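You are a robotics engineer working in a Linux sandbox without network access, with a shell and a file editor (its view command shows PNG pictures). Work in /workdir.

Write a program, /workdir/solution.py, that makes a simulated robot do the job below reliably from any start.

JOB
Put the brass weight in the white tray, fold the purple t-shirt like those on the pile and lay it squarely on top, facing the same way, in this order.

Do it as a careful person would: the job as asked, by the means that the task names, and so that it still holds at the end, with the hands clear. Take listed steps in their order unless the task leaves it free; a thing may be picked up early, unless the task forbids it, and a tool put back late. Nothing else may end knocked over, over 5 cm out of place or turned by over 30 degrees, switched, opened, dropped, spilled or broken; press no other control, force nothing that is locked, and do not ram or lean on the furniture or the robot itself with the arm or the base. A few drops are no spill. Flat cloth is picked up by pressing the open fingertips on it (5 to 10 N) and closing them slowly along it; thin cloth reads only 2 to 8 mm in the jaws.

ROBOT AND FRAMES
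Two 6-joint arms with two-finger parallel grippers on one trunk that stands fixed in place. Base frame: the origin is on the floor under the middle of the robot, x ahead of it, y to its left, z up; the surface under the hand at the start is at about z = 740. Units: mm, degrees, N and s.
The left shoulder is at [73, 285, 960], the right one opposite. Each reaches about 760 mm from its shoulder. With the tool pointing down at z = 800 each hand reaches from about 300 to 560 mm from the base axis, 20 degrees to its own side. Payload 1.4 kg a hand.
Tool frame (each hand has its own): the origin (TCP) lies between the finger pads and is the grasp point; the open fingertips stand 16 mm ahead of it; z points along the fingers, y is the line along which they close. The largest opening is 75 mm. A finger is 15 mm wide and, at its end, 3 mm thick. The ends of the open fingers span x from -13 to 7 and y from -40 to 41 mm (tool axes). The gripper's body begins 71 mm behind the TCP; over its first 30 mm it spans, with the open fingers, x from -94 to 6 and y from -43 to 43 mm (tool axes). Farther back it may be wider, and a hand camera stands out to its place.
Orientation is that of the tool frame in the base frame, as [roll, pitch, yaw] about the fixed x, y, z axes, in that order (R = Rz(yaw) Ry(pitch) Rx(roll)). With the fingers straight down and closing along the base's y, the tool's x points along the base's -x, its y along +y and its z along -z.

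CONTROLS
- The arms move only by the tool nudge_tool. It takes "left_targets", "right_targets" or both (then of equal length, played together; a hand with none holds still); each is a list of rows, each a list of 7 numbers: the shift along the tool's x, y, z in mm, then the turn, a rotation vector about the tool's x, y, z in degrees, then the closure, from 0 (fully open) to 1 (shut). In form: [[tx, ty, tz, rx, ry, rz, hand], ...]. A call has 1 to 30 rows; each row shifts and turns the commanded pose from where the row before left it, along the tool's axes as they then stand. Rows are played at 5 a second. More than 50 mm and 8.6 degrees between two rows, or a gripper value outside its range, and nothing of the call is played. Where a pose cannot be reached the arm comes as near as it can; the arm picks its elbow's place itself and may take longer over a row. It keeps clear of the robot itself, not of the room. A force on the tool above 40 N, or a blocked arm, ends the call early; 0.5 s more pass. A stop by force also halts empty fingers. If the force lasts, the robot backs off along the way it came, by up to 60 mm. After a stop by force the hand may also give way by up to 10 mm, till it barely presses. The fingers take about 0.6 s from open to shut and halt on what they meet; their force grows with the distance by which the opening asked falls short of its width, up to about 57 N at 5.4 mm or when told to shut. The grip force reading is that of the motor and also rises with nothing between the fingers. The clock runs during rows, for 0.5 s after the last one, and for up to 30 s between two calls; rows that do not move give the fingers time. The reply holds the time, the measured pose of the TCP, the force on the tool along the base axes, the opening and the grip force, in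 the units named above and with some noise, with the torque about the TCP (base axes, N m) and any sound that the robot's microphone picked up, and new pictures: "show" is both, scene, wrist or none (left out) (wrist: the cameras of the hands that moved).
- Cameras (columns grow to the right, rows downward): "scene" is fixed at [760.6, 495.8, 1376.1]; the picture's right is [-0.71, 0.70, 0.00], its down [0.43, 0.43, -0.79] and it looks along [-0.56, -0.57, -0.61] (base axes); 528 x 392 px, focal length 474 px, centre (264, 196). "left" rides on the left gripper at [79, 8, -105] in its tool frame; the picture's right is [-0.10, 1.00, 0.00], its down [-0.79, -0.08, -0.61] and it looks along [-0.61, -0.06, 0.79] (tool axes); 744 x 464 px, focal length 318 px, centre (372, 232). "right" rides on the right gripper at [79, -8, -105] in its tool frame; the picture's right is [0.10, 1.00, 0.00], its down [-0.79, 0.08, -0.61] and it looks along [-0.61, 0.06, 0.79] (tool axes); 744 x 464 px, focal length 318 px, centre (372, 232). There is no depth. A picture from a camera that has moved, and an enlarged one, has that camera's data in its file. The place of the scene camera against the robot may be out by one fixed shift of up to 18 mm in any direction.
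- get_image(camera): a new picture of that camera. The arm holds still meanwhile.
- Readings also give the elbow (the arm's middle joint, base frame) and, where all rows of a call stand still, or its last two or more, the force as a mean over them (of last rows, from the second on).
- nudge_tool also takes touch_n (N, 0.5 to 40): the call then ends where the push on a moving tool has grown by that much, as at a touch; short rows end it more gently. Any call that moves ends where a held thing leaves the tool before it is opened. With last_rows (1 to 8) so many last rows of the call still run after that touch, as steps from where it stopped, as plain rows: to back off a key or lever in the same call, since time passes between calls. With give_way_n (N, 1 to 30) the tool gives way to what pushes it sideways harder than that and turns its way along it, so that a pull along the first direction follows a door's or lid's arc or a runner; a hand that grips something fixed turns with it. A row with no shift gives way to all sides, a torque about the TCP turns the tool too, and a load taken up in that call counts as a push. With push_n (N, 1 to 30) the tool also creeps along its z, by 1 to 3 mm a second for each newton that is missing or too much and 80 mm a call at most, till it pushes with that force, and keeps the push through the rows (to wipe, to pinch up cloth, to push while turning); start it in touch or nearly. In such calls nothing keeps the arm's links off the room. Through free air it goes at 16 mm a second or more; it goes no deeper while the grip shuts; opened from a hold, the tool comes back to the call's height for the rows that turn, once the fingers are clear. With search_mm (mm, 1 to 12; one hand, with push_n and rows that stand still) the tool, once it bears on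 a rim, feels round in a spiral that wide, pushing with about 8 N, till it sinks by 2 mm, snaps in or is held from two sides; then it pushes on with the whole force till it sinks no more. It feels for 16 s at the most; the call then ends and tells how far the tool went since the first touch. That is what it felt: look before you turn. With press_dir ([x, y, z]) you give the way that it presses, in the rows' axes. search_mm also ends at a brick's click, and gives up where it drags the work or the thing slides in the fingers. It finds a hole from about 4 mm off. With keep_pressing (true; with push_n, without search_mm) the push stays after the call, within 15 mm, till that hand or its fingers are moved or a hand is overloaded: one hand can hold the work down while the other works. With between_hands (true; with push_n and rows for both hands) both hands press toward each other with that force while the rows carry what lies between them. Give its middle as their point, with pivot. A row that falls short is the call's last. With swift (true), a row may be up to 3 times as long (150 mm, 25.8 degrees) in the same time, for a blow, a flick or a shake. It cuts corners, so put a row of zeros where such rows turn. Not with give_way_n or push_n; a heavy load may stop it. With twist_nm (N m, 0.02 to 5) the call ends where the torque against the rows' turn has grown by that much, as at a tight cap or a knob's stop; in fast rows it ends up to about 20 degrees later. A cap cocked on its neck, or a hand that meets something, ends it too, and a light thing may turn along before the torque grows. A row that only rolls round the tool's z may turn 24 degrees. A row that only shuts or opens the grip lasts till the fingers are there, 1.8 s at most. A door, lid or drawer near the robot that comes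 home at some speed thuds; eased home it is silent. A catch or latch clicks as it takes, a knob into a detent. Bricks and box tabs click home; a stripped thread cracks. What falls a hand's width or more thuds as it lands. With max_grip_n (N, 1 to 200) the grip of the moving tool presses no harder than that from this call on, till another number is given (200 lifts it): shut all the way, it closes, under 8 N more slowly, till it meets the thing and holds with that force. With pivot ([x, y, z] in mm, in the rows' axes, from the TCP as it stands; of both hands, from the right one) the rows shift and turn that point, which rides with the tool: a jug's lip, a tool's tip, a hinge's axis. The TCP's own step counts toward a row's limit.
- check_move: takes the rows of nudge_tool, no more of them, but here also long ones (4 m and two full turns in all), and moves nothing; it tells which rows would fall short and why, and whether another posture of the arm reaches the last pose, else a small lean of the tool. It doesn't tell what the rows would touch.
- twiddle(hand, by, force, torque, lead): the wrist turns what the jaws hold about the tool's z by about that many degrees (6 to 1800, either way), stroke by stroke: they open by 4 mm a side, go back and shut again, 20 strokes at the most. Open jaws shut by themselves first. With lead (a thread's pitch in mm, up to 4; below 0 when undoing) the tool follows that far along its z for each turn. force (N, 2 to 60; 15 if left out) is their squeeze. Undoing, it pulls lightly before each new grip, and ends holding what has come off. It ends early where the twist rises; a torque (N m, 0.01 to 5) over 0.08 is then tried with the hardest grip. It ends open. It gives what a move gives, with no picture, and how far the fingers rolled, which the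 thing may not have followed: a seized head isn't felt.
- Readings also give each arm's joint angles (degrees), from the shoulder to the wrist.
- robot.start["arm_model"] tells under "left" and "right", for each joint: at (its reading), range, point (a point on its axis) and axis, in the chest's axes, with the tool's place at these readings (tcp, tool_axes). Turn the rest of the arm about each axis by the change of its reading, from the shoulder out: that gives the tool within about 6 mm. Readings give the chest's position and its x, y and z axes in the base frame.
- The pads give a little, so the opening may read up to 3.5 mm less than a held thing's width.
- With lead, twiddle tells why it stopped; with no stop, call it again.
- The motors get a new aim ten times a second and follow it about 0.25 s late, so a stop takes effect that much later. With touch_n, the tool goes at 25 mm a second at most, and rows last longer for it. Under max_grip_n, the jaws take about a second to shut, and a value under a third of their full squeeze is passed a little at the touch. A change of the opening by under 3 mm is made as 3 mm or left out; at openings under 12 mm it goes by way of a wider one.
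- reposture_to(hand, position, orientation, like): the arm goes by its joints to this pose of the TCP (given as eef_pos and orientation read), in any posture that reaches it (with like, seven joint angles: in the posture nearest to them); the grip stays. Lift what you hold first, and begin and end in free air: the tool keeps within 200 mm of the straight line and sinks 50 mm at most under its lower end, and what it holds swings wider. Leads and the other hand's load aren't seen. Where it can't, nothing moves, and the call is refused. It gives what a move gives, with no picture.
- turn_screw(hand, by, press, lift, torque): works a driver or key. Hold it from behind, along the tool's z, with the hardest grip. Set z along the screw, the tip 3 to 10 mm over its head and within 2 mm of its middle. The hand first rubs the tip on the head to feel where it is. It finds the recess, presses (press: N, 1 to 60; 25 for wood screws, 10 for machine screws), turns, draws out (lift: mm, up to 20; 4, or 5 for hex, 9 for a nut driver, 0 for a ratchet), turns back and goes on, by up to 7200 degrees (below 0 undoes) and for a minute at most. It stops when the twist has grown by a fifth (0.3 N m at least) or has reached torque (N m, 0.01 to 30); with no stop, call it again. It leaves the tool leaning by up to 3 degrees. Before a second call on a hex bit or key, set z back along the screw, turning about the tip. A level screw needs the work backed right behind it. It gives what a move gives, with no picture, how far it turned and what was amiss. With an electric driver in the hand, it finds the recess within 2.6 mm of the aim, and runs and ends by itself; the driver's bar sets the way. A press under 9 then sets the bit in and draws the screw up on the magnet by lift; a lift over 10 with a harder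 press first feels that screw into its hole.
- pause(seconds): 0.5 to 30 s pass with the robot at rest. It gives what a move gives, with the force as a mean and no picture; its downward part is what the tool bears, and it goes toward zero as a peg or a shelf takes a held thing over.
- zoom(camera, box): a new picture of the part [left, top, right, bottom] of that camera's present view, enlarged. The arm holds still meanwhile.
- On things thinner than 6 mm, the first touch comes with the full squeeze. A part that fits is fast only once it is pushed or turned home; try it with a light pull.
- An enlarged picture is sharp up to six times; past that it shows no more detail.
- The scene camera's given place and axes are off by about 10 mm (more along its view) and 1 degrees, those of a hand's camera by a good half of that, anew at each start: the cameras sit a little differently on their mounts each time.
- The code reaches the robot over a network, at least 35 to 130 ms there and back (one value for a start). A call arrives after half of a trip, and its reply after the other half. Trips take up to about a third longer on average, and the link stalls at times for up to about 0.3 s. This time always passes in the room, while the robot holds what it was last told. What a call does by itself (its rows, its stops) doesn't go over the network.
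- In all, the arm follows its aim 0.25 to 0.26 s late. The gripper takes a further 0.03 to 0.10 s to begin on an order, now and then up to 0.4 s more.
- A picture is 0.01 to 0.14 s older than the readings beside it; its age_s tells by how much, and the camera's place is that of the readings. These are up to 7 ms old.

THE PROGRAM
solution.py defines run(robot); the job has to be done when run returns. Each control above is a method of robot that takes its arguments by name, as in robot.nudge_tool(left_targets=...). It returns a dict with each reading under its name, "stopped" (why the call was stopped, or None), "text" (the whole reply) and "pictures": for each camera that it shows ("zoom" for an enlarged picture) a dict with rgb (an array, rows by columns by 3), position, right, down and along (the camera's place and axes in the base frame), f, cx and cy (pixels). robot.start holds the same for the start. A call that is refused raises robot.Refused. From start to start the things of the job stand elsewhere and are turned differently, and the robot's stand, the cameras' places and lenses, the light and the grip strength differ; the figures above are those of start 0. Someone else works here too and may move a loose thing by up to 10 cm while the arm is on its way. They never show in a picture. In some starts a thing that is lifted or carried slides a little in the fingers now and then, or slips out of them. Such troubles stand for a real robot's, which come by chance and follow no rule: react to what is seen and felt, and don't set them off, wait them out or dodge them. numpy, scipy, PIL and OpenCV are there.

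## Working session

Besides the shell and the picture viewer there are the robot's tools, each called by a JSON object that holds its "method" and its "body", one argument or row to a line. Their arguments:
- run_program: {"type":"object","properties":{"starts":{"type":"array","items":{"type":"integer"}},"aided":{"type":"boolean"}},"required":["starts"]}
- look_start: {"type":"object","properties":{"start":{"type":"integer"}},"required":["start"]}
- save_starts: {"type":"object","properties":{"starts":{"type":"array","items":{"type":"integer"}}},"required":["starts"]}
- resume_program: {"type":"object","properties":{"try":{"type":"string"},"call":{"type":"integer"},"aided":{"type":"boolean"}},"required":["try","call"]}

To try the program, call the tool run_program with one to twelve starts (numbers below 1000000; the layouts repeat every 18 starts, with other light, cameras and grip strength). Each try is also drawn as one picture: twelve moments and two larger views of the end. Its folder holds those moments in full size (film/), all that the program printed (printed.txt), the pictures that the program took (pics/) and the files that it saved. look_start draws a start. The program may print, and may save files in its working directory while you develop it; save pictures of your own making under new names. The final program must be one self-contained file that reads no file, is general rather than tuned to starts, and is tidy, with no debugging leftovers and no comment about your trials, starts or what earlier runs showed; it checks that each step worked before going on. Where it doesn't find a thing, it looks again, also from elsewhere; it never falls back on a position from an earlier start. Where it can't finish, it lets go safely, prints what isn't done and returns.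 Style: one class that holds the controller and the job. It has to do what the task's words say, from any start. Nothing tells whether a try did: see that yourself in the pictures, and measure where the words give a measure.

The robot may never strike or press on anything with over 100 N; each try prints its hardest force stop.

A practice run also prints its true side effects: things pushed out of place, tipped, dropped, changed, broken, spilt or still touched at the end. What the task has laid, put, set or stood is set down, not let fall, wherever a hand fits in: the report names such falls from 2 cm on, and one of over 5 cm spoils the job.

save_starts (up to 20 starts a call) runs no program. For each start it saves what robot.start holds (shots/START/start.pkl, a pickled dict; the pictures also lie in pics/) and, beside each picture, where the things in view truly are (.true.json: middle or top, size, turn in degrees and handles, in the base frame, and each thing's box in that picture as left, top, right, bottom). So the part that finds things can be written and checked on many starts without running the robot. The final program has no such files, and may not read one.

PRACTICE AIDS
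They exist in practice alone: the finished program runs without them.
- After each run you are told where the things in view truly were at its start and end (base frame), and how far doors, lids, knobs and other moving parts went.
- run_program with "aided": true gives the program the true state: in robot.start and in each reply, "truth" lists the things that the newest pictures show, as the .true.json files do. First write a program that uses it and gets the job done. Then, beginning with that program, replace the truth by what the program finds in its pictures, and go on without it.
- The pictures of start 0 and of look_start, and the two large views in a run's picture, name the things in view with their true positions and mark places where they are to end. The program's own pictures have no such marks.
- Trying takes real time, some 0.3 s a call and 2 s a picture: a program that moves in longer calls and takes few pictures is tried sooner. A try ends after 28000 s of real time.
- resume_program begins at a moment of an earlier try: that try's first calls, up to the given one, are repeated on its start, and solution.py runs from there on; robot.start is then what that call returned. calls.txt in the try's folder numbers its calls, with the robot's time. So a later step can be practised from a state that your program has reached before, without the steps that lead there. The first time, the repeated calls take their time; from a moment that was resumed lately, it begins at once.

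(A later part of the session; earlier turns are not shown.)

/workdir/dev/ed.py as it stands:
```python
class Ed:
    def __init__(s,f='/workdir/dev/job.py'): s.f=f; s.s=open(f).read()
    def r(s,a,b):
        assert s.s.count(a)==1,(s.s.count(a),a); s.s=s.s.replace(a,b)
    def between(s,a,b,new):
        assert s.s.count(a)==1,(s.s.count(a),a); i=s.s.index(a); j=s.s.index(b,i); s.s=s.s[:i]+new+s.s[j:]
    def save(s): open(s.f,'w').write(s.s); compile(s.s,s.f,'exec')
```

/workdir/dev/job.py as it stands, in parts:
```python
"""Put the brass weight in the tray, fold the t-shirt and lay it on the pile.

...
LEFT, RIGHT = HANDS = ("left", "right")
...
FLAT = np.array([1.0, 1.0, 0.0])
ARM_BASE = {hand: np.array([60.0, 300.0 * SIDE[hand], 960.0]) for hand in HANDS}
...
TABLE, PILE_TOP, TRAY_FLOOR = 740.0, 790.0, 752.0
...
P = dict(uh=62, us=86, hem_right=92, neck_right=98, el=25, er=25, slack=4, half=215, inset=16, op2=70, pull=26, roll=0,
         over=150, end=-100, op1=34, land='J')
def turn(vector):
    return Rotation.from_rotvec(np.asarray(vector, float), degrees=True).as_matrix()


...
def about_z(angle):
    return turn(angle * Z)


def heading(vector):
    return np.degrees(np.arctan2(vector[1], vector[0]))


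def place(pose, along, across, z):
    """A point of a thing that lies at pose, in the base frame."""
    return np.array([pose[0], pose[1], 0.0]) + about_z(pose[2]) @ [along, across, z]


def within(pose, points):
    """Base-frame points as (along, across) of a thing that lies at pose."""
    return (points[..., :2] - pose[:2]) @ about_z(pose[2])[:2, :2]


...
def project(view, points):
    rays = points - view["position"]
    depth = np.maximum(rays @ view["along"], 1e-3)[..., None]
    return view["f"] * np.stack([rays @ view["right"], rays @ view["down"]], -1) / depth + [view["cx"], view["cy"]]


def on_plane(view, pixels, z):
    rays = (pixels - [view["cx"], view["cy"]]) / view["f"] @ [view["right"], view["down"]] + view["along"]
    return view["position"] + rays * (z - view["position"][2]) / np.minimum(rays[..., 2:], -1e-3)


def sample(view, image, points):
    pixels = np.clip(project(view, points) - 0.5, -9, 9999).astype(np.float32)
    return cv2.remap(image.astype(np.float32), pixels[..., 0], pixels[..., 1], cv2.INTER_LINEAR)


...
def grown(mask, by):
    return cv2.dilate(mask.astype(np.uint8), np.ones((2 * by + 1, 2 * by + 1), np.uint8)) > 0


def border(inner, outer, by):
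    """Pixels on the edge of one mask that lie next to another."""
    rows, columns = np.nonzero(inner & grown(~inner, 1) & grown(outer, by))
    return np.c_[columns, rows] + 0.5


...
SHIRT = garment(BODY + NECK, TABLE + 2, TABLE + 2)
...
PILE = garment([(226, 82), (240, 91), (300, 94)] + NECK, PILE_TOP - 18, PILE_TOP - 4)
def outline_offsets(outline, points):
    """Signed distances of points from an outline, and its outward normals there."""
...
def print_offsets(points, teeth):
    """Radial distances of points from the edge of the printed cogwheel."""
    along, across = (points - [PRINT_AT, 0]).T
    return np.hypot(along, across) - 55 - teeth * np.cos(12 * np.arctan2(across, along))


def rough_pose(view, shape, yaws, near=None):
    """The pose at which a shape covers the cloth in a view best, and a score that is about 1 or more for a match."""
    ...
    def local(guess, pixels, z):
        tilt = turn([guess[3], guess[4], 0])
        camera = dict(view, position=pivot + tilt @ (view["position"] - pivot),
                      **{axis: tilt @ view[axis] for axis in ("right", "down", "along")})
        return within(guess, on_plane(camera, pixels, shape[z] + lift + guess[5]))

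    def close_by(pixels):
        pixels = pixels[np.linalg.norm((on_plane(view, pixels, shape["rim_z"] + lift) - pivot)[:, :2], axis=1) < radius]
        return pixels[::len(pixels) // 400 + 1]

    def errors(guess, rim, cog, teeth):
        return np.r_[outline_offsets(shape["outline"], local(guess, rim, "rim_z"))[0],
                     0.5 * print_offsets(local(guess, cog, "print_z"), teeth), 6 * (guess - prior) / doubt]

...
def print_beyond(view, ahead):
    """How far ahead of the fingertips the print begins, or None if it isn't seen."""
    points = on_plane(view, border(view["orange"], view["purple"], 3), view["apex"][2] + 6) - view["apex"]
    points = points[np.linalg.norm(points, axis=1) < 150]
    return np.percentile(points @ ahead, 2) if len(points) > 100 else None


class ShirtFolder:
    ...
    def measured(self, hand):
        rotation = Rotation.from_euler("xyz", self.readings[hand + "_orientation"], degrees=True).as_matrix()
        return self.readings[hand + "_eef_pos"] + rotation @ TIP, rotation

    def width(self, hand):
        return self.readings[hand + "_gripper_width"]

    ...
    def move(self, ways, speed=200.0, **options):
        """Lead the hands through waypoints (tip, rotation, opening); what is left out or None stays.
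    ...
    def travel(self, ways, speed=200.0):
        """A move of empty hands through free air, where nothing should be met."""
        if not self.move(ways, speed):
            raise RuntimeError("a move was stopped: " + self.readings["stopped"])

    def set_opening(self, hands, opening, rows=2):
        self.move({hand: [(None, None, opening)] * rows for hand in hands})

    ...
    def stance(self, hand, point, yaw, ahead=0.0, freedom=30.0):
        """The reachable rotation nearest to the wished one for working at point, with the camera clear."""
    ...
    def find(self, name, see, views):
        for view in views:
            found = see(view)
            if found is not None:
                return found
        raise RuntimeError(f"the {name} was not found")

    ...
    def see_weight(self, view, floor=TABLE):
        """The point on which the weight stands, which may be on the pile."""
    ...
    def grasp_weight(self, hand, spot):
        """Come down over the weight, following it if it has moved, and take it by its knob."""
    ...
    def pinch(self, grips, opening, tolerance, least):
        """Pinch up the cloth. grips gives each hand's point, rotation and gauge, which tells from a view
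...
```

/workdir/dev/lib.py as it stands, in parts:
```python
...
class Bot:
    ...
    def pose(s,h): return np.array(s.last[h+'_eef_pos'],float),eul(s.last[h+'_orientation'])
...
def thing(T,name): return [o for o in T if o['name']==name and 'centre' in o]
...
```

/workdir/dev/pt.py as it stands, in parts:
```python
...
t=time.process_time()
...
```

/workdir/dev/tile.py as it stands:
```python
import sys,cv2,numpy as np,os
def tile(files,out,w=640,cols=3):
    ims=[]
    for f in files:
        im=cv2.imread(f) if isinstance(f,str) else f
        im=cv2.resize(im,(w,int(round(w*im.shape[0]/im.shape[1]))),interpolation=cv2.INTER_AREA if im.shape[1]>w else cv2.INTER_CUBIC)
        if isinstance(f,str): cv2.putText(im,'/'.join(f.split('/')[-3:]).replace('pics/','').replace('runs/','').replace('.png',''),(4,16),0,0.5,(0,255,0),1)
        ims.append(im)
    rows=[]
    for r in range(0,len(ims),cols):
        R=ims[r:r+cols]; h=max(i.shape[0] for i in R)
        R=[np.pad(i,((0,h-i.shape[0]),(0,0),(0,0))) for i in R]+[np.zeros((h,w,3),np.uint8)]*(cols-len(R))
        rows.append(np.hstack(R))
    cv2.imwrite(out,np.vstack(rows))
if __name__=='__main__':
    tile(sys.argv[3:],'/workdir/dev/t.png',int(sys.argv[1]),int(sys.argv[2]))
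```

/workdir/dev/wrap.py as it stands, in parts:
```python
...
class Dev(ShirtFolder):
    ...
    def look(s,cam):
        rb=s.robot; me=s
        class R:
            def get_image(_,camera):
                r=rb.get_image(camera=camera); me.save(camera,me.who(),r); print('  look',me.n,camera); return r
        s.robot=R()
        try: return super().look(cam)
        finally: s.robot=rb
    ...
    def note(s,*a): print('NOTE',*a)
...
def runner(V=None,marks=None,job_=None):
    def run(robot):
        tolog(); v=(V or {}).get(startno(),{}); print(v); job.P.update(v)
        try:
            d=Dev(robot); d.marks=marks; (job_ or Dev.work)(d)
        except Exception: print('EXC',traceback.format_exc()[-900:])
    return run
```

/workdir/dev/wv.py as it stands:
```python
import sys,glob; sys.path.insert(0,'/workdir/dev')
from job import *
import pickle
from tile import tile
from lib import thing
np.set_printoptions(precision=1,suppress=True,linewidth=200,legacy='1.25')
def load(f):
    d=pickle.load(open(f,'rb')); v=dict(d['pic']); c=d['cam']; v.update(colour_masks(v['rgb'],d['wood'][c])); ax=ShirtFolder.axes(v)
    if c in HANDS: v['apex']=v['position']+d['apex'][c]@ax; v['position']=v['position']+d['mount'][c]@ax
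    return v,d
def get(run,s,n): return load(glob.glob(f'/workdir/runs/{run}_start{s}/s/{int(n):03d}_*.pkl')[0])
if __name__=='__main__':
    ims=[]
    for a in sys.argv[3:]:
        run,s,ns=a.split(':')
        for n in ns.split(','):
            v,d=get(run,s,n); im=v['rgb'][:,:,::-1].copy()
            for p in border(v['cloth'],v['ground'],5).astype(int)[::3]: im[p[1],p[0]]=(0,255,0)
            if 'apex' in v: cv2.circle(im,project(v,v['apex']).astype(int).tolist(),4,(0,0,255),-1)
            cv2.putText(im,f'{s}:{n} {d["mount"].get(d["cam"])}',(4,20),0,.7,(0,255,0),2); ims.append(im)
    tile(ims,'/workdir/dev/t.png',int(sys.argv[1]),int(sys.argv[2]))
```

View /workdir/dev/t.png

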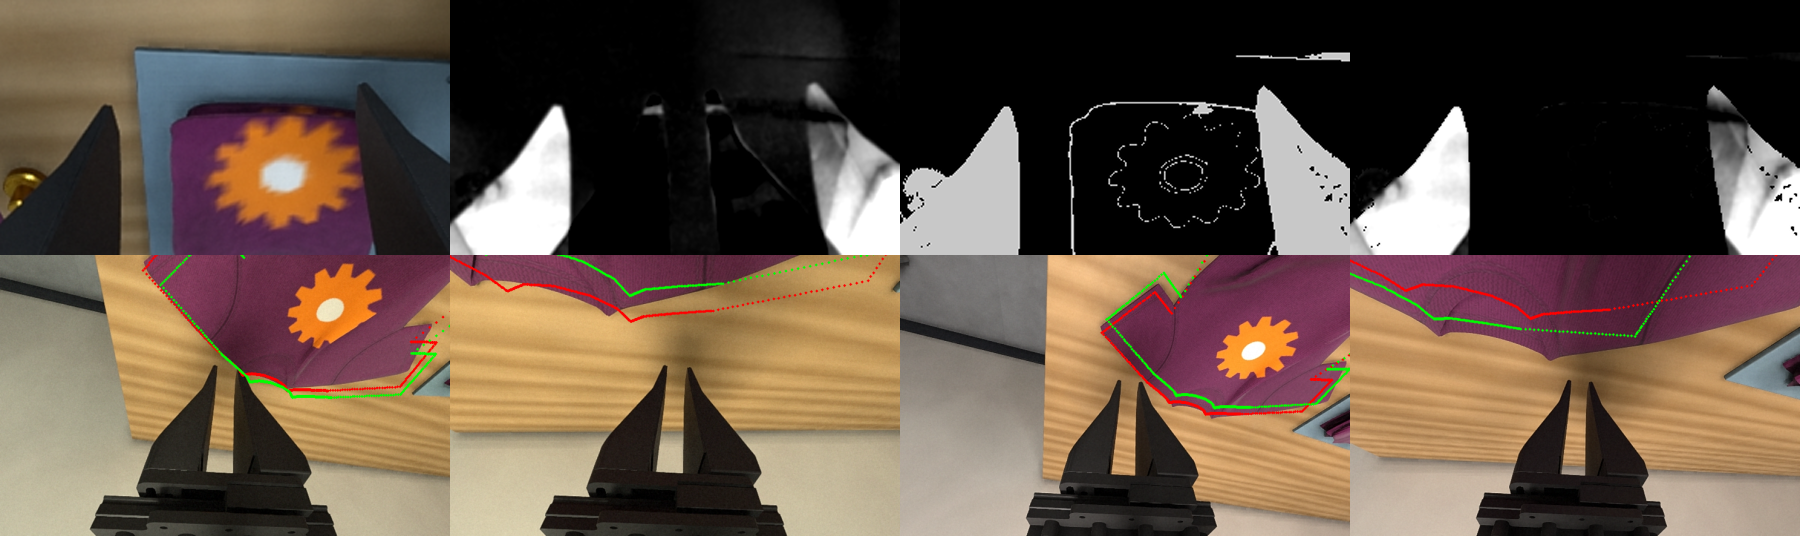

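```bash
cd /workdir; python - <<'E'
import sys; sys.path.insert(0,'dev')
from ed import Ed
e=Ed()
e.r("def fine_pose(view, shape, pose, radius=600.0, touching=False):",'''def best_nudge(outline, points, centre):
    """The shift and the turn about centre, as a pose, that bring an outline closest to edge points."""
    corner = outline.min(0) - 20
    drawing = np.ones((np.ptp(outline, axis=0) + 40).astype(int), np.uint8)
    cv2.polylines(drawing, [(outline - corner)[:, ::-1].astype(np.int32)], True, 0)
    distance = np.minimum(cv2.distanceTransform(drawing, cv2.DIST_L2, 3), 16)
    shifts = np.mgrid[-64:65:4, -64:65:4].reshape(2, -1).T
    best = (np.inf,)
    for yaw in range(-16, 17, 4):
        rotation = about_z(yaw)[:2, :2]
        cells = ((points - centre - shifts[:, None]) @ rotation + centre - corner).astype(int)
        cells = np.clip(cells, 0, np.array(distance.shape) - 1)
        cost = distance[cells[..., 0], cells[..., 1]].mean(1) + (shifts**2).sum(1) / 3000 + yaw**2 / 200
        best = min(best, (cost.min(), *(centre + shifts[cost.argmin()] - rotation @ centre), yaw))
    return best[1:]


def fine_pose(view, shape, pose, radius=600.0, touching=False):''')
e.between("    def errors(guess, rim, cog, teeth):","def edge_beyond",'''    def errors(guess, rim, cog, gate, teeth):
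        misses = np.r_[outline_offsets(shape["outline"], local(guess, rim, "rim_z"))[0],
                       0.5 * print_offsets(local(guess, cog, "print_z"), teeth)]
        return np.r_[misses / (1 + (5 * misses / gate)**2)**0.25, P['pw'] * len(misses)**0.5 * (guess - prior) / doubt]

    edges = close_by(border(view["cloth"], view["ground"], 5))
    cogs = close_by(border(view["orange"], view["purple"], 3))
    guess = prior = np.r_[pose, 0, 0, 0]
    if len(edges) < 20:
        return None, edges
    if shape is not PILE:
        along, across, yaw = best_nudge(shape["outline"], local(prior, edges[::3], "rim_z"), within(pose, pivot))
        guess = np.r_[place(pose, along, across, 0)[:2], pose[2] + yaw, 0, 0, 0]
    for gate, teeth in ((45, 0), (22, 0), (10, 5.5))[shape is not PILE:]:
        points = local(guess, edges, "rim_z")
        offsets, normals = outline_offsets(shape["outline"], points)
        usable = abs(offsets) < gate
        if shape is PILE:  # on its near sides, the pile's flank hides the edge of its top
            usable &= ((within(guess, view["position"]) - points) * normals).sum(1) < 0
        cog = cogs[abs(print_offsets(local(guess, cogs, "print_z"), 0)) < gate + 6]
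        guess = least_squares(errors, guess, args=(edges[usable], cog, gate, teeth), x_scale=doubt, max_nfev=15).x
    view["fit"] = guess, usable.sum(), len(cog)  #DEV
    return guess[:3] if usable.sum() + len(cog) / 2 >= 50 else None, local(guess, edges, "rim_z")


''')
e.r("land='J')","land='J', pw=0.8)")
e.between("    steps = np.arange(65, -45, -0.5)","def print_beyond",'''    steps = np.arange(-45.0, 80.0)
    asides = np.array(sorted(range(-140, 141, 4), key=abs))
    points = view["apex"] + asides[:, None, None] * np.cross(Z, outward) + steps[:, None] * outward
    edges = []
    for ground, cloth in zip(*(sample(view, view[name], points) > 0.5 for name in ("ground", "purple"))):
        bare = ground.argmax()
        covered = np.nonzero(cloth[:bare])[0]
        if len(covered) > 4 and bare - covered[-1] < 14:
            edges.append(steps[(bare + covered[-1]) // 2])
    return np.median(edges[:25]) if len(edges) > 7 else None


''')
e.between("def print_beyond","class ShirtFolder",'''def print_beyond(view, ahead, outward):
    """How far ahead of the fingertips the print begins, or None if it isn't seen."""
    points = on_plane(view, border(view["orange"], view["purple"], 3), view["apex"][2] + 6) - view["apex"]
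    points = points[np.linalg.norm(points - 50 * ahead + 65 * outward, axis=1) < 110]
    return np.percentile(points @ ahead, 2) if len(points) > 60 else None


''')
e.r("print_beyond(view, ahead), edge","print_beyond(view, ahead, outward), edge")
e.r("                count, labels, stats, _ = cv2.connectedComponentsWithStats(bared.astype(np.uint8))","                bared = cv2.morphologyEx(bared.astype(np.uint8), cv2.MORPH_CLOSE, np.ones((15, 1), np.uint8))\n                count, labels, stats, _ = cv2.connectedComponentsWithStats(bared * dark[part])")
e.r('''            change = (change - np.median(change)) * ~(view["cloth"] | view["ground"] | view["white"])''','''            dark = ~(view["cloth"] | view["ground"] | view["white"] | view["brass"])
            change = (change - np.median(change)) * dark''')
e.r('''                window = change[v - 45:v + 70, u - 50:u + 50]
                bared = window > max(0.2, 0.3 * np.percentile(window, 95))''','''                part = np.s_[v - 45:v + 70, u - 50:u + 50]
                bared = change[part] > max(0.2, 0.25 * np.percentile(change[part], 95))''')
e.save()
E
cat > dev/t5.py <<'E'
import sys; sys.path.insert(0,'/workdir/dev')
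from wv import *
ims=[]
for s in (0,1,3,4,5,7,12,13):
    fs=sorted(glob.glob(f'/workdir/runs/016_start{s}/s/*right_take_fold_line.pkl')); v,d=load(fs[0]); w,e=load(fs[1])
    gs=sorted(glob.glob(f'/workdir/runs/016_start{s}/s/*right_pinch.pkl')); h,_=load(gs[0]); p,_=load(gs[1])
    sh=thing(d['truth'],'purple t-shirt')[0]; oc=np.array(sh['own_corners']); yaw=heading(oc[3]-oc[2])-90; tp=np.r_[place([*sh['neck'][:2],yaw],-434,0,0)[:2],yaw]
    E=lambda p:None if p is None else np.r_[(place(p,434,0,0)-place(tp,434,0,0))[:2],p[2]-yaw].round()
    r,sc=rough_pose(v,SHIRT,range(-48,33,8)); f=fine_pose(v,SHIRT,r)[0]; c=fine_pose(w,SHIRT,f,150)[0]; hh=fine_pose(h,SHIRT,c,150)[0]; pp=fine_pose(p,SHIRT,c,130,True)[0]
    print(s,round(yaw),E(r),E(f),v['fit'][0][3:],E(c),w['fit'][0][3:],E(hh),h['fit'][0][3:],E(pp),p['fit'][0][3:])
    for vv,ps in((w,c),(p,pp)):
        im=vv['rgb'][:,:,::-1].copy(); g=vv['fit'][0]; t=turn([g[3],g[4],0]); a=vv['apex']
        cam=dict(vv,position=a+t@(vv['position']-a),**{k:t@vv[k] for k in('right','down','along')})
        o=np.array([place(g,*q,(742 if vv is w else a[2])+g[5]) for q in SHIRT['outline']]); o=np.concatenate([np.linspace(a,b,10) for a,b in zip(o,np.roll(o,-1,0))])
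        for q in project(cam,o): 
            if abs(q).max()<2000: cv2.circle(im,q.astype(int).tolist(),2,(0,255,0),-1)
        ims.append(im[:300])
tile(ims,'dev/t.png',400,4)
E
python dev/t5.py; python dev/pt.py | grep -E "pile|shirt"
```

```text
0 -21 [ 1. 12. 13.] [ 5. 21.  5.] [ 3.1 -1.3 -0.1] [23.  4. 10.] [ 1.9  0.1 -1.2] [16. -6. 10.] [ 1.5  1.6 -0.4] [ 9. -7. 10.] [1.2 1.3 0. ]
1 -7 [-11.   3.  -1.] [-15.   4.   5.] [ 1.9  1.8 -0.6] [ 2. -1.  5.] [0.5 0.9 0.6] [3. 2. 5.] [ 0.7  1.7 -0.2] [ 2. -1.  5.] [0.3 1.2 0. ]
3 -27 [-11.   9.   3.] [-10.  32.   5.] [ 2.5  1.3 -2. ] [1. 3. 5.] [ 1.  -0.3  0.2] [ 2. -4.  6.] [-0.8  0.4 -0.8] [ 1. -4.  5.] [ 0.2 -0.6  0. ]
4 -15 [ 8. -2. -1.] [-1. 16.  1.] [ 2.3  2.1 -0.7] [23.  4.  2.] [1.  0.8 0.5] [ 7. -1.  2.] [1.  0.4 0.5] [2. 1. 2.] [0.8 1.8 0. ]
5 -2 [37. -1. -6.] [19. -4. -6.] [-1.   1.8  2.3] [59. 16. -7.] [-1.3  3.2  1.5] [20. 15. -9.] [ 0.6  1.8 -0.6] [ 6.  3. -8.] [-3.4  1.8 -0.1]
7 -7 [ 5. 13. -1.] [ 6.  0. -6.] [-0.6 -0.4  1.6] [-10.   7.  -0.] [ 2.   1.4 -0.1] [-2. 12.  0.] [ 0.6 -0.3 -2.7] [-9. -1. -2.] [0.6 1.3 0.1]
12 -5 [ 1. -4. -3.] [ 4.  3. -3.] [ 1.6 -0.3  0.8] [-5.  4. -2.] [0.5 0.1 0.3] [-2.  1. -1.] [-1.5  0.9 -1.7] [-9.  3. -2.] [0.2 0.2 0. ]
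13 -4 [6. 7. 4.] [-0. 14. -1.] [1.7 0.4 1.2] [3. 6. 1.] [1.2 0.9 0.1] [6. 0. 2.] [-0.8  1.4 -0.8] [-2.  2.  1.] [0.4 2.4 0. ]
left pile [  2.7   0.4  -0.1   0.7  -0.   -0.9  81.1 208.9  21.9] [ 5.6 11.8  2.3  0.7  1.6  0.9 23.8 36.7  1.9] [ -9.7 -25.9  -5.6  -0.5  -2.1  -2.2  37.  117.   17. ] [ 14.   21.7   3.2   2.4   2.9   2.3 145.  295.   26.3]
scene pile [  2.9   3.9   0.4   0.    0.   -0.1  65.3 139.   25.2] [14.1 13.7  1.3  0.   0.   0.1 13.1 42.8  1.8] [-24.9 -21.7  -2.7  -0.   -0.   -0.3  43.   71.   17.2] [ 39.2  35.7   2.7   0.    0.    0.3  98.  221.   27.4]
scene shirt [ -3.6  -3.8   0.    0.    0.    0.1 178.6 140.9  12.8] [14.5 15.   0.7  0.1  0.1  0.6 21.8 61.   2.7] [-33.4 -37.5  -1.4  -0.1  -0.2  -0.8 146.    0.    8.9] [ 27.9  20.6   1.7   0.2   0.1   1.4 224.  248.   17.5]
right shirt [  3.    3.5   0.   -0.4  -0.4  -1.6 205.3 149.9  12.3] [ 8.9  9.3  2.6  1.4  1.6  1.8 22.6 45.4  0.8] [-13.  -15.7  -4.5  -4.4  -3.2  -4.3 159.   51.   10.7] [ 17.   23.8   6.5   2.3   2.4   2.3 242.  230.   14.6]
none scene pile [1010]
none scene shirt [1010]
```

View /workdir/dev/t.png

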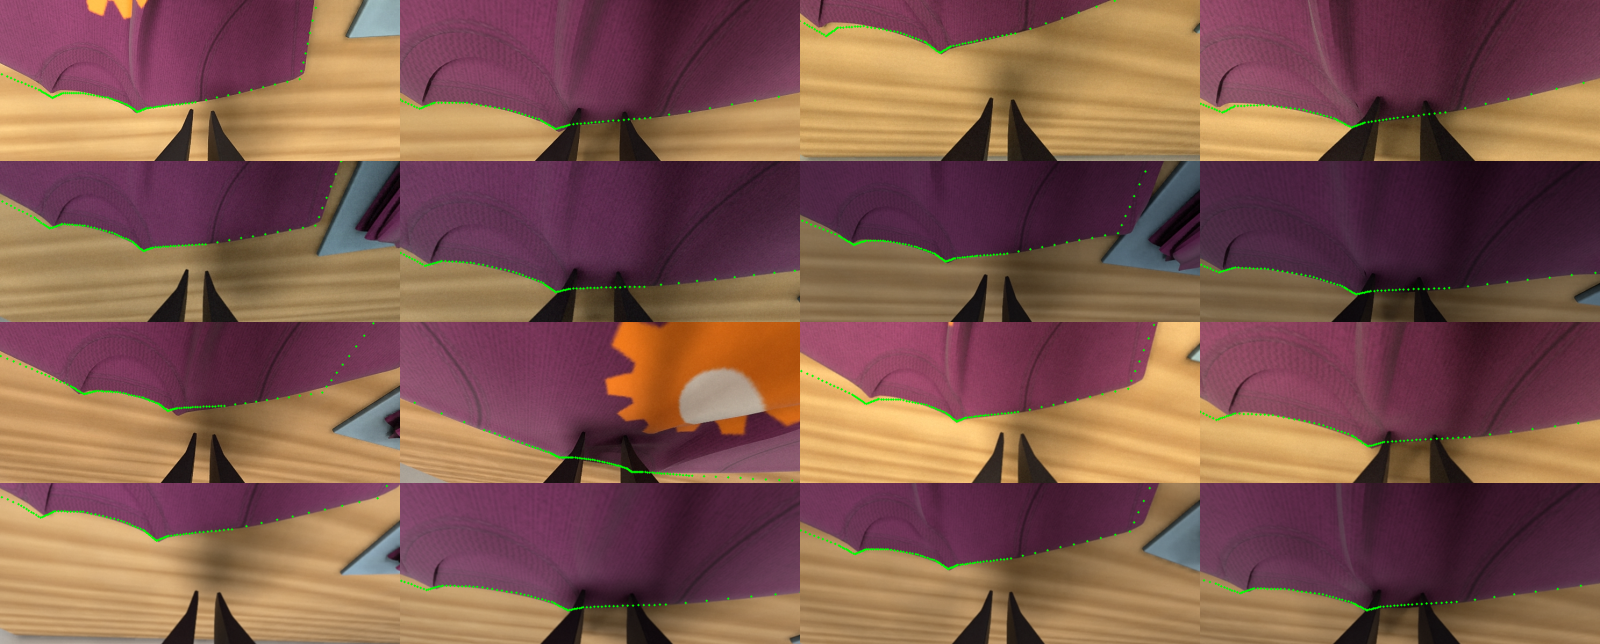

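```bash
cd /workdir; cat > dev/t7.py <<'E'
import sys,re; sys.path.insert(0,'/workdir/dev')
from wv import *
for s in (0,1,3,4,5,7,12,13):
    L=open(f'/workdir/runs/016_start{s}/log.txt').read().split('\n')
    for f in sorted(glob.glob(f'/workdir/runs/016_start{s}/s/*left_grasp_weight.pkl'))[:11]:
        v,d=load(f); n=int(f.split('/')[-1][:3]); i=L.index(f'  look {n} left'); nxt=[l for l in L[i+1:i+3] if l.startswith('grasp')]
        m=cv2.morphologyEx(v['brass'].astype(np.uint8),cv2.MORPH_CLOSE,np.ones((9,9))); c,lab,st,_=cv2.connectedComponentsWithStats(m)
        if c<2: print(s,n,'none'); continue
        r,cc=np.nonzero(lab==1+st[1:,4].argmax()); p=on_plane(v,np.c_[cc,r]+.5,740)-v['position']; a=p.mean(0)*FLAT; a/=np.linalg.norm(a); b=np.cross(Z,a)
        w=np.ptp(p@b); h=-p[0,2]; htrue=h*40/w+10; k=htrue/h
        c1=v['position']+a*((p@a).min()+20)+b*((p@b).min()+(p@b).max())/2-h*Z
        c2=v['position']+a*((p@a).min()*k+20)+b*k*((p@b).min()+(p@b).max())/2-htrue*Z
        F=lambda c:np.array([(c-v['apex'])@a,(c-v['apex'])@b,(c-v['apex'])[2]]).round()
        print(s,n,F(c1),F(c2),'abs err',(c2-thing(d['truth'],'brass weight')[0]['centre']+17*Z).round(),re.findall('w=\S+',nxt[0]) if nxt else '')
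E
python dev/t7.py 2>/dev/null
```

```text
0 8 [ 14.  -3. -75.] [ 20.  -3. -86.] abs err [  7. -14. -10.] ['w=59.7']
0 9 [  5.  -0. -71.] [  9.  -0. -79.] abs err [  6. -12.  -9.] ['w=59.7']
0 10 [  6.   1. -17.] [ 11.   1. -25.] abs err [  8. -15.  -7.] ['w=16.9']
1 8 [ 14.   8. -74.] [ 19.   8. -89.] abs err [  7.  -6. -15.] ['w=60.2']
1 9 [  6.   3. -68.] [ 10.   3. -80.] abs err [  8.  -3. -12.] ['w=60.2']
1 10 [  7.  -1. -17.] [ 13.  -1. -29.] abs err [ 10.  -6. -12.] ['w=17.1']
3 8 [ 12. -21. -77.] [ 12. -21. -77.] abs err [ -2. -25.  -0.] ['w=60.1']
3 9 [  3.  -2. -72.] [  3.  -2. -73.] abs err [ -2. -24.  -1.] ['w=60.1']
3 10 [  4.  -1. -20.] [  3.  -1. -19.] abs err [ -2. -23.   1.] ['w=60.1']
3 11 [14.  0. -9.] [ 17.   0. -12.] abs err [  0. -29.  -3.] ['w=60.1']
3 12 [-11.   3. -12.] [-13.   3. -10.] abs err [ -4. -22.   2.] ['w=60.1']
3 17 [  9.   2. -60.] [  9.   2. -60.] abs err [  0. -24.  -0.] ['w=59.7']
3 18 [  1.   0. -16.] [  0.   0. -15.] abs err [  0. -23.   1.] ['w=0.0']
3 23 [  7.  -0. -63.] [  6.  -0. -62.] abs err [  0. -21.   1.] ['w=60.4']
3 24 [  2.  -1. -16.] [  2.  -1. -15.] abs err [ -1. -23.   1.] ['w=0.0']
3 29 [  5.   0. -67.] [  6.   0. -69.] abs err [ -1. -22.  -2.] ['w=59.7']
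3 30 [  8.   2. -14.] [  9.   2. -16.] abs err [  1. -23.  -2.] ['w=59.7']
4 8 [ 21.  13. -76.] [ 29.  13. -85.] abs err [ 14. -16.  -9.] ['w=59.8']
4 9 [  3.  11. -69.] [ 11.  11. -78.] abs err [ 16. -12.  -9.] ['w=59.8']
4 10 [  3.  -2. -15.] [ 15.  -1. -23.] abs err [ 21. -20.  -8.] ['w=0.0']
4 16 [ 10.  -6. -64.] [ 18.  -6. -73.] abs err [ 14. -13.  -9.] ['w=59.6']
4 17 [ -1.  -6. -72.] [  7.  -6. -82.] abs err [ 10. -12. -10.] ['w=59.6']
4 18 [  5.   1. -18.] [ 16.   1. -26.] abs err [ 17. -19.  -8.] ['w=17.2']
5 8 [ 29.  -3. -74.] [ 36.  -3. -90.] abs err [ 11.   2. -16.] ['w=60.0']
5 9 [ 10.  -1. -68.] [ 14.  -0. -80.] abs err [ 10.   3. -12.] ['w=60.0']
5 10 [  5.  -1. -17.] [ 11.  -1. -29.] abs err [ 10.   0. -12.] ['w=17.1']
7 8 [ 14.  -1. -73.] [ 17.  -1. -82.] abs err [ 5.  2. -8.] ['w=60.2']
7 9 [  9.  -0. -15.] [ 15.  -0. -25.] abs err [  7.  -2. -11.] ['w=60.2']
7 10 [  9.   3. -10.] [ 15.   3. -21.] abs err [  7.  -2. -11.] ['w=60.2']
7 11 [ -3.   2. -11.] [ -1.   2. -15.] abs err [ 4.  1. -4.] ['w=37.2']
12 8 [ -6.  -1. -75.] [ -4.  -1. -82.] abs err [ -1. -22.  -7.] ['w=59.6']
12 9 [  4.   4. -19.] [  7.   4. -25.] abs err [  1. -20.  -6.] ['w=17.1']
13 8 [  3. -17. -74.] [  6. -17. -83.] abs err [  1. -22.  -9.] ['w=59.6']
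13 9 [  5.  -1. -64.] [  9.  -1. -76.] abs err [  2. -22. -12.] ['w=59.6']
13 10 [ -1.  -0. -16.] [  2.  -0. -22.] abs err [ -1. -20.  -6.] ['w=59.6']
13 11 [14.  1. -3.] [ 25.   1. -25.] abs err [  3. -28. -21.] ['w=59.6']
13 12 [ -4.   1. -13.] [  0.   1. -22.] abs err [ -2. -19.  -9.] ['w=59.6']
```

```bash
cd /workdir; python - <<'E'
import sys,re; sys.path.insert(0,'/workdir/dev')
from wv import *
for s in (3,4):
  last=None
  for f in sorted(glob.glob(f'/workdir/runs/016_start{s}/s/*.pkl'))[:48]:
    d=pickle.load(open(f,'rb')); w=thing(d['truth'],'brass weight')
    if w and w[0]['centre']!=last: last=w[0]['centre']; print(s,f.split('/')[-1],{k:v for k,v in w[0].items() if k!='box'})
E
sed -n 26,70p runs/016_start3/log.txt | grep -v look| cut -c1-120; python dev/wv.py 480 4 016:3:18,24,30,19 016:4:10,18 016:0:10 016:12:9
```

```text
3 001_left_calibrate_cameras.pkl {'name': 'brass weight', 'centre': [297.0, -169.0, 757.0], 'size': [40.0, 40.0, 34.0], 'yaw': 67.0, 'tilt': 0, 'foot_top_z': [740.0, 774.0]}
3 013_left_put_weight_in_tray.pkl {'name': 'brass weight', 'centre': [288.0, -166.0, 757.0], 'size': [40.0, 40.0, 34.0], 'yaw': 50.0, 'tilt': 0, 'foot_top_z': [740.0, 774.0]}
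3 019_left_put_weight_in_tray.pkl {'name': 'brass weight', 'centre': [284.0, -159.0, 757.0], 'size': [40.0, 40.0, 34.0], 'yaw': 57.0, 'tilt': 0, 'foot_top_z': [740.0, 774.0]}
3 025_left_put_weight_in_tray.pkl {'name': 'brass weight', 'centre': [280.0, -148.0, 757.0], 'size': [40.0, 40.0, 34.0], 'yaw': 53.0, 'tilt': 0, 'foot_top_z': [740.0, 774.0]}
3 033_left_put_weight_in_tray.pkl {'name': 'brass weight', 'centre': [275.0, -140.0, 757.0], 'size': [40.0, 40.0, 34.0], 'yaw': 39.0, 'tilt': 0, 'foot_top_z': [740.0, 774.0]}
3 041_left_put_weight_in_tray.pkl {'name': 'brass weight', 'centre': [269.0, -129.0, 757.0], 'size': [40.0, 40.0, 34.0], 'yaw': 20.0, 'tilt': 0, 'foot_top_z': [740.0, 774.0]}
3 047_left_put_weight_in_tray.pkl {'name': 'brass weight', 'centre': [493.0, 218.0, 841.0], 'size': [40.0, 40.0, 34.0], 'yaw': 67.0, 'tilt': 0, 'foot_top_z': [824.0, 858.0]}
3 048_left_put_weight_in_tray.pkl {'name': 'brass weight', 'centre': [508.0, 203.0, 769.0], 'size': [40.0, 40.0, 34.0], 'yaw': 67.0, 'tilt': 0, 'foot_top_z': [752.0, 786.0]}
4 001_left_calibrate_cameras.pkl {'name': 'brass weight', 'centre': [471.0, -148.0, 757.0], 'size': [40.0, 40.0, 34.0], 'yaw': 90.0, 'tilt': 0, 'foot_top_z': [740.0, 774.0]}
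4 011_left_put_weight_in_tray.pkl {'name': 'brass weight', 'centre': [462.0, -137.0, 757.0], 'size': [40.0, 40.0, 34.0], 'yaw': 59.0, 'tilt': 0, 'foot_top_z': [740.0, 774.0]}
4 019_left_put_weight_in_tray.pkl {'name': 'brass weight', 'centre': [518.0, 253.0, 831.0], 'size': [40.0, 40.0, 34.0], 'yaw': 101.0, 'tilt': 3, 'foot_top_z': [813.0, 849.0]}
4 020_left_put_weight_in_tray.pkl {'name': 'brass weight', 'centre': [528.0, 245.0, 769.0], 'size': [40.0, 40.0, 34.0], 'yaw': 101.0, 'tilt': 0, 'foot_top_z': [752.0, 786.0]}
grasp_weight t=16 n=2 gap=130 | l [ 288 -205  755] d=[  1 -10   3] tilt=19 F=[ 1 -4  0] w=0.0 g=40
rise         t=18 n=5 gap=130 | l [ 288 -194  870] d=[  1   1 -10] tilt=20 F=[ 3 -9  1] w=59.7 g=0
grasp_weight t=20 n=3 gap=134 | l [ 283 -185  806] d=[-1  1 -4] tilt=18 F=[  4 -10   0] w=59.7 g=0
grasp_weight t=22 n=4 gap=136 | l [ 287 -191  762] d=[ 1 -3 10] tilt=19 F=[ 1 -3  1] w=59.7 g=0
NOTE weight [-3.4  1.7 -0. ]
grasp_weight t=23 n=2 gap=136 | l [ 288 -193  762] d=[ 2 -5 10] tilt=19 F=[-1  1  0] w=0.0 g=41
rise         t=26 n=5 gap=131 | l [ 286 -186  873] d=[ 0  2 -7] tilt=18 F=[-1  3  0] w=60.4 g=0
grasp_weight t=28 n=3 gap=134 | l [ 281 -177  809] d=[-1  0 -1] tilt=16 F=[1 0 0] w=60.4 g=0
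grasp_weight t=29 n=4 gap=137 | l [ 283 -183  762] d=[ 0 -3 10] tilt=17 F=[ 1 -2  1] w=60.4 g=0
NOTE weight [-4.4  0.4 -0. ]
grasp_weight t=31 n=2 gap=137 | l [ 284 -183  759] d=[ 1 -4  7] tilt=17 F=[-2  5  0] w=0.0 g=39
rise         t=33 n=5 gap=131 | l [ 282 -178  869] d=[ -1   1 -11] tilt=16 F=[-2  5 -2] w=59.7 g=0
grasp_weight t=35 n=3 gap=133 | l [ 277 -168  813] d=[ 0 -1  3] tilt=14 F=[ 3 -6  1] w=59.7 g=0
grasp_weight t=37 n=4 gap=141 | l [ 275 -166  759] d=[-2 -3  7] tilt=14 F=[ 0 -1  1] w=59.7 g=0
NOTE weight [ 0.7 -5.9 -0. ]
grasp_weight t=38 n=1 gap=137 | l [ 276 -168  754] d=[-2  0  2] tilt=13 F=[-3  8  0] w=59.7 g=0
NOTE weight [ 1.7 -9.6 -0. ]
grasp_weight t=39 n=1 gap=131 | l [ 280 -179  756] d=[ 0 -1  4] tilt=14 F=[-3  7  1] w=59.7 g=0
NOTE weight [-6.1  5.4 -0. ]
grasp_weight t=40 n=1 gap=132 | l [ 278 -178  754] d=[ 5 -6  2] tilt=15 F=[ 4 -7  2] w=59.7 g=0
grasp_weight t=41 n=2 gap=132 | l [ 277 -177  754] d=[ 4 -5  2] tilt=14 F=[ 2 -4  0] w=0.0 g=42
rise         t=43 n=5 gap=127 | l [ 276 -168  871] d=[ 2  4 -9] tilt=14 F=[ 3 -2 -1] w=60.4 g=0
```

View /workdir/dev/t.png

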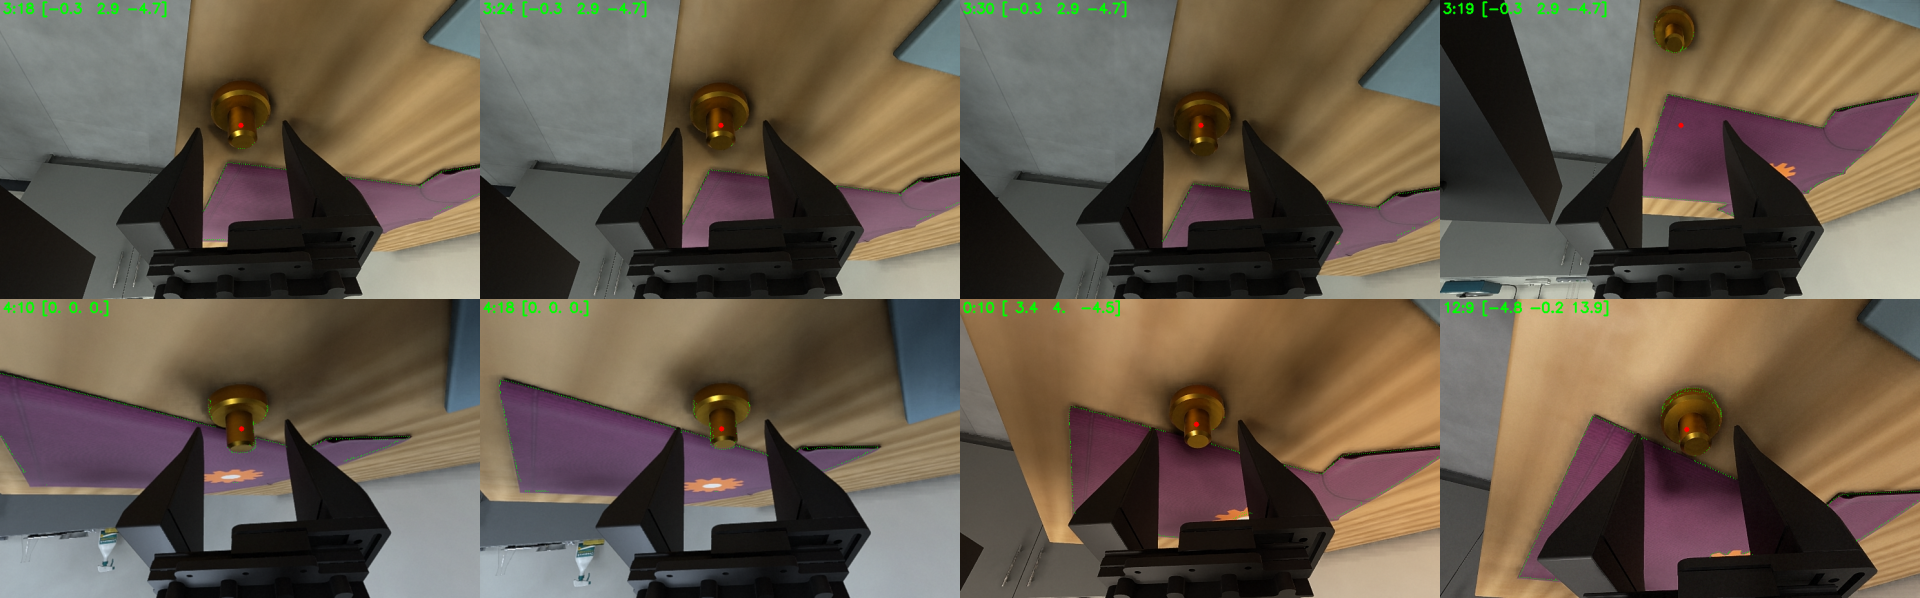

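```bash
cd /workdir; python - <<'E'
import sys; sys.path.insert(0,'dev')
from ed import Ed
e=Ed()
e.r("pw=0.8","pw=0.55, rlean=32")
e.r("[3, 3, 1 if touching else 4]","[3, 3, 1.5 if touching else 12]")
e.r("    def see_weight(self, view, floor=TABLE):\n        \"\"\"The point on which the weight stands, which may be on the pile.","    def see_weight(self, view, floor=TABLE):\n        \"\"\"About the point on which the weight stands, which may be on the pile.")
e.r("    # The weight\n",'''    @staticmethod
    def size_up_weight(view, spot):
        """Where the weight stands as the hand has to reach for it: its foot's width tells the true distance."""
        rows, columns = np.nonzero(grown(~grown(~view["brass"], 1), 1))
        points = on_plane(view, np.c_[columns, rows] + 0.5, spot[2])
        rays = points[np.linalg.norm(points - spot, axis=1) < 42] - view["position"]
        axes = about_z(heading(spot - view["position"]))
        ahead, aside, down = (rays @ axes).T
        depth = -down[0] + np.clip(10 - down[0] * (WEIGHT_FOOT / np.ptp(aside) - 1), -22, 6)
        rim = np.array([ahead.min(), (aside.min() + aside.max()) / 2, down[0]]) * depth / -down[0]
        return view["position"] + axes @ (rim + 20 * X)

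    # The weight
''')
e.r("PRINT_AT = 280.0\n","PRINT_AT = 280.0\nWEIGHT_FOOT = 36.5  # the width of its bright part\n")
e.between("    def grasp_weight(","    def carry_weight",'''    def grasp_weight(self, hand, spot, beyond):
        """Come down over the weight, following it if it has moved, and take it by its knob."""
        height = 130
        for _ in range(6):
            rotation = self.stance(hand, spot + 20 * Z, heading(spot - ARM_BASE[hand]), 8)
            if rotation is None:
                return False
            self.travel({hand: [(spot + height * Z, rotation, 60), (spot + 62 * Z,)]})
            view = self.look(hand)
            seen = self.see_weight(view)
            if seen is None:
                return False
            seen = self.size_up_weight(view, seen)
            shift, spot = np.linalg.norm(seen - spot), seen
            self.note('weight', spot, shift)  #DEV
            height = 80 if shift < 35 else 110
            if shift < 10:
                break
        goal = spot + (self.aim[hand][0] - self.measured(hand)[0] + (4 - beyond) * rotation[:, 0]) * FLAT
        if not self.move({hand: [(goal + 50 * Z,), (goal + 12 * Z,)]}, speed=80):
            return False
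        self.set_opening([hand], 0)
        return 8 < self.width(hand) < 48

''')
e.r("        for _ in range(6):\n            tray = self.find(","        for beyond in (0, 0, -6, 6, 0, -6, 6, 0):\n            tray = self.find(")
e.r("self.grasp_weight(hand, spot) and","self.grasp_weight(hand, spot, beyond) and")
e.r("spot + lag / 2 + 12 * Z","spot + lag / 2 + 9 * Z")
e.r('''(TABLE + 28) * Z, None, opening)]
                    + [(point * FLAT + (TABLE + z) * Z,) for z in (28, 18, 10, 3, -3, -9)]''','''(TABLE + 50) * Z, None, opening), (None,)]
                    + [(point * FLAT + (TABLE + z) * Z,) for z in (50, 32, 20, 11, 3, -3, -9)]''')
e.r("(point + 28 * Z,)]","(point + 45 * Z,)]")
e.r('(TABLE + 4) * Z), 0)','(TABLE + 10) * Z), 0)')
e.r('fine_pose(self.look(RIGHT), SHIRT, drawn, 190)','fine_pose(self.look(RIGHT), SHIRT, drawn, 160)')
e.r('fine_pose(view, SHIRT, shirt, 150, touching=True)','fine_pose(view, SHIRT, shirt, 130, touching=True)')
e.r('shape["outline"][:2], 32)','shape["outline"][:2], P["rlean"])')
e.r("self.pinch(grips, P['op2'], 4, 4.6)","self.pinch(grips, P['op2'], 6, 4.6)")
e.r("uh=62, us=86, hem_right=92, neck_right=98","uh=76, us=94, hem_right=76, neck_right=94")
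e.r("over=150, end=-100","over=146, end=-104")
e.save()
E
cat > solution.py <<'E'
import sys; sys.path.insert(0,'/workdir/dev')
from wrap import runner
a=dict(inset=18); b=dict(inset=28,rlean=37); c=dict(inset=38,rlean=41)
run=runner({0:a,1:b,3:b,4:a,5:c,7:c,12:b,13:c,8:a,17:b},marks=('strip','over','end'))
E
```

```text
(no output)
```

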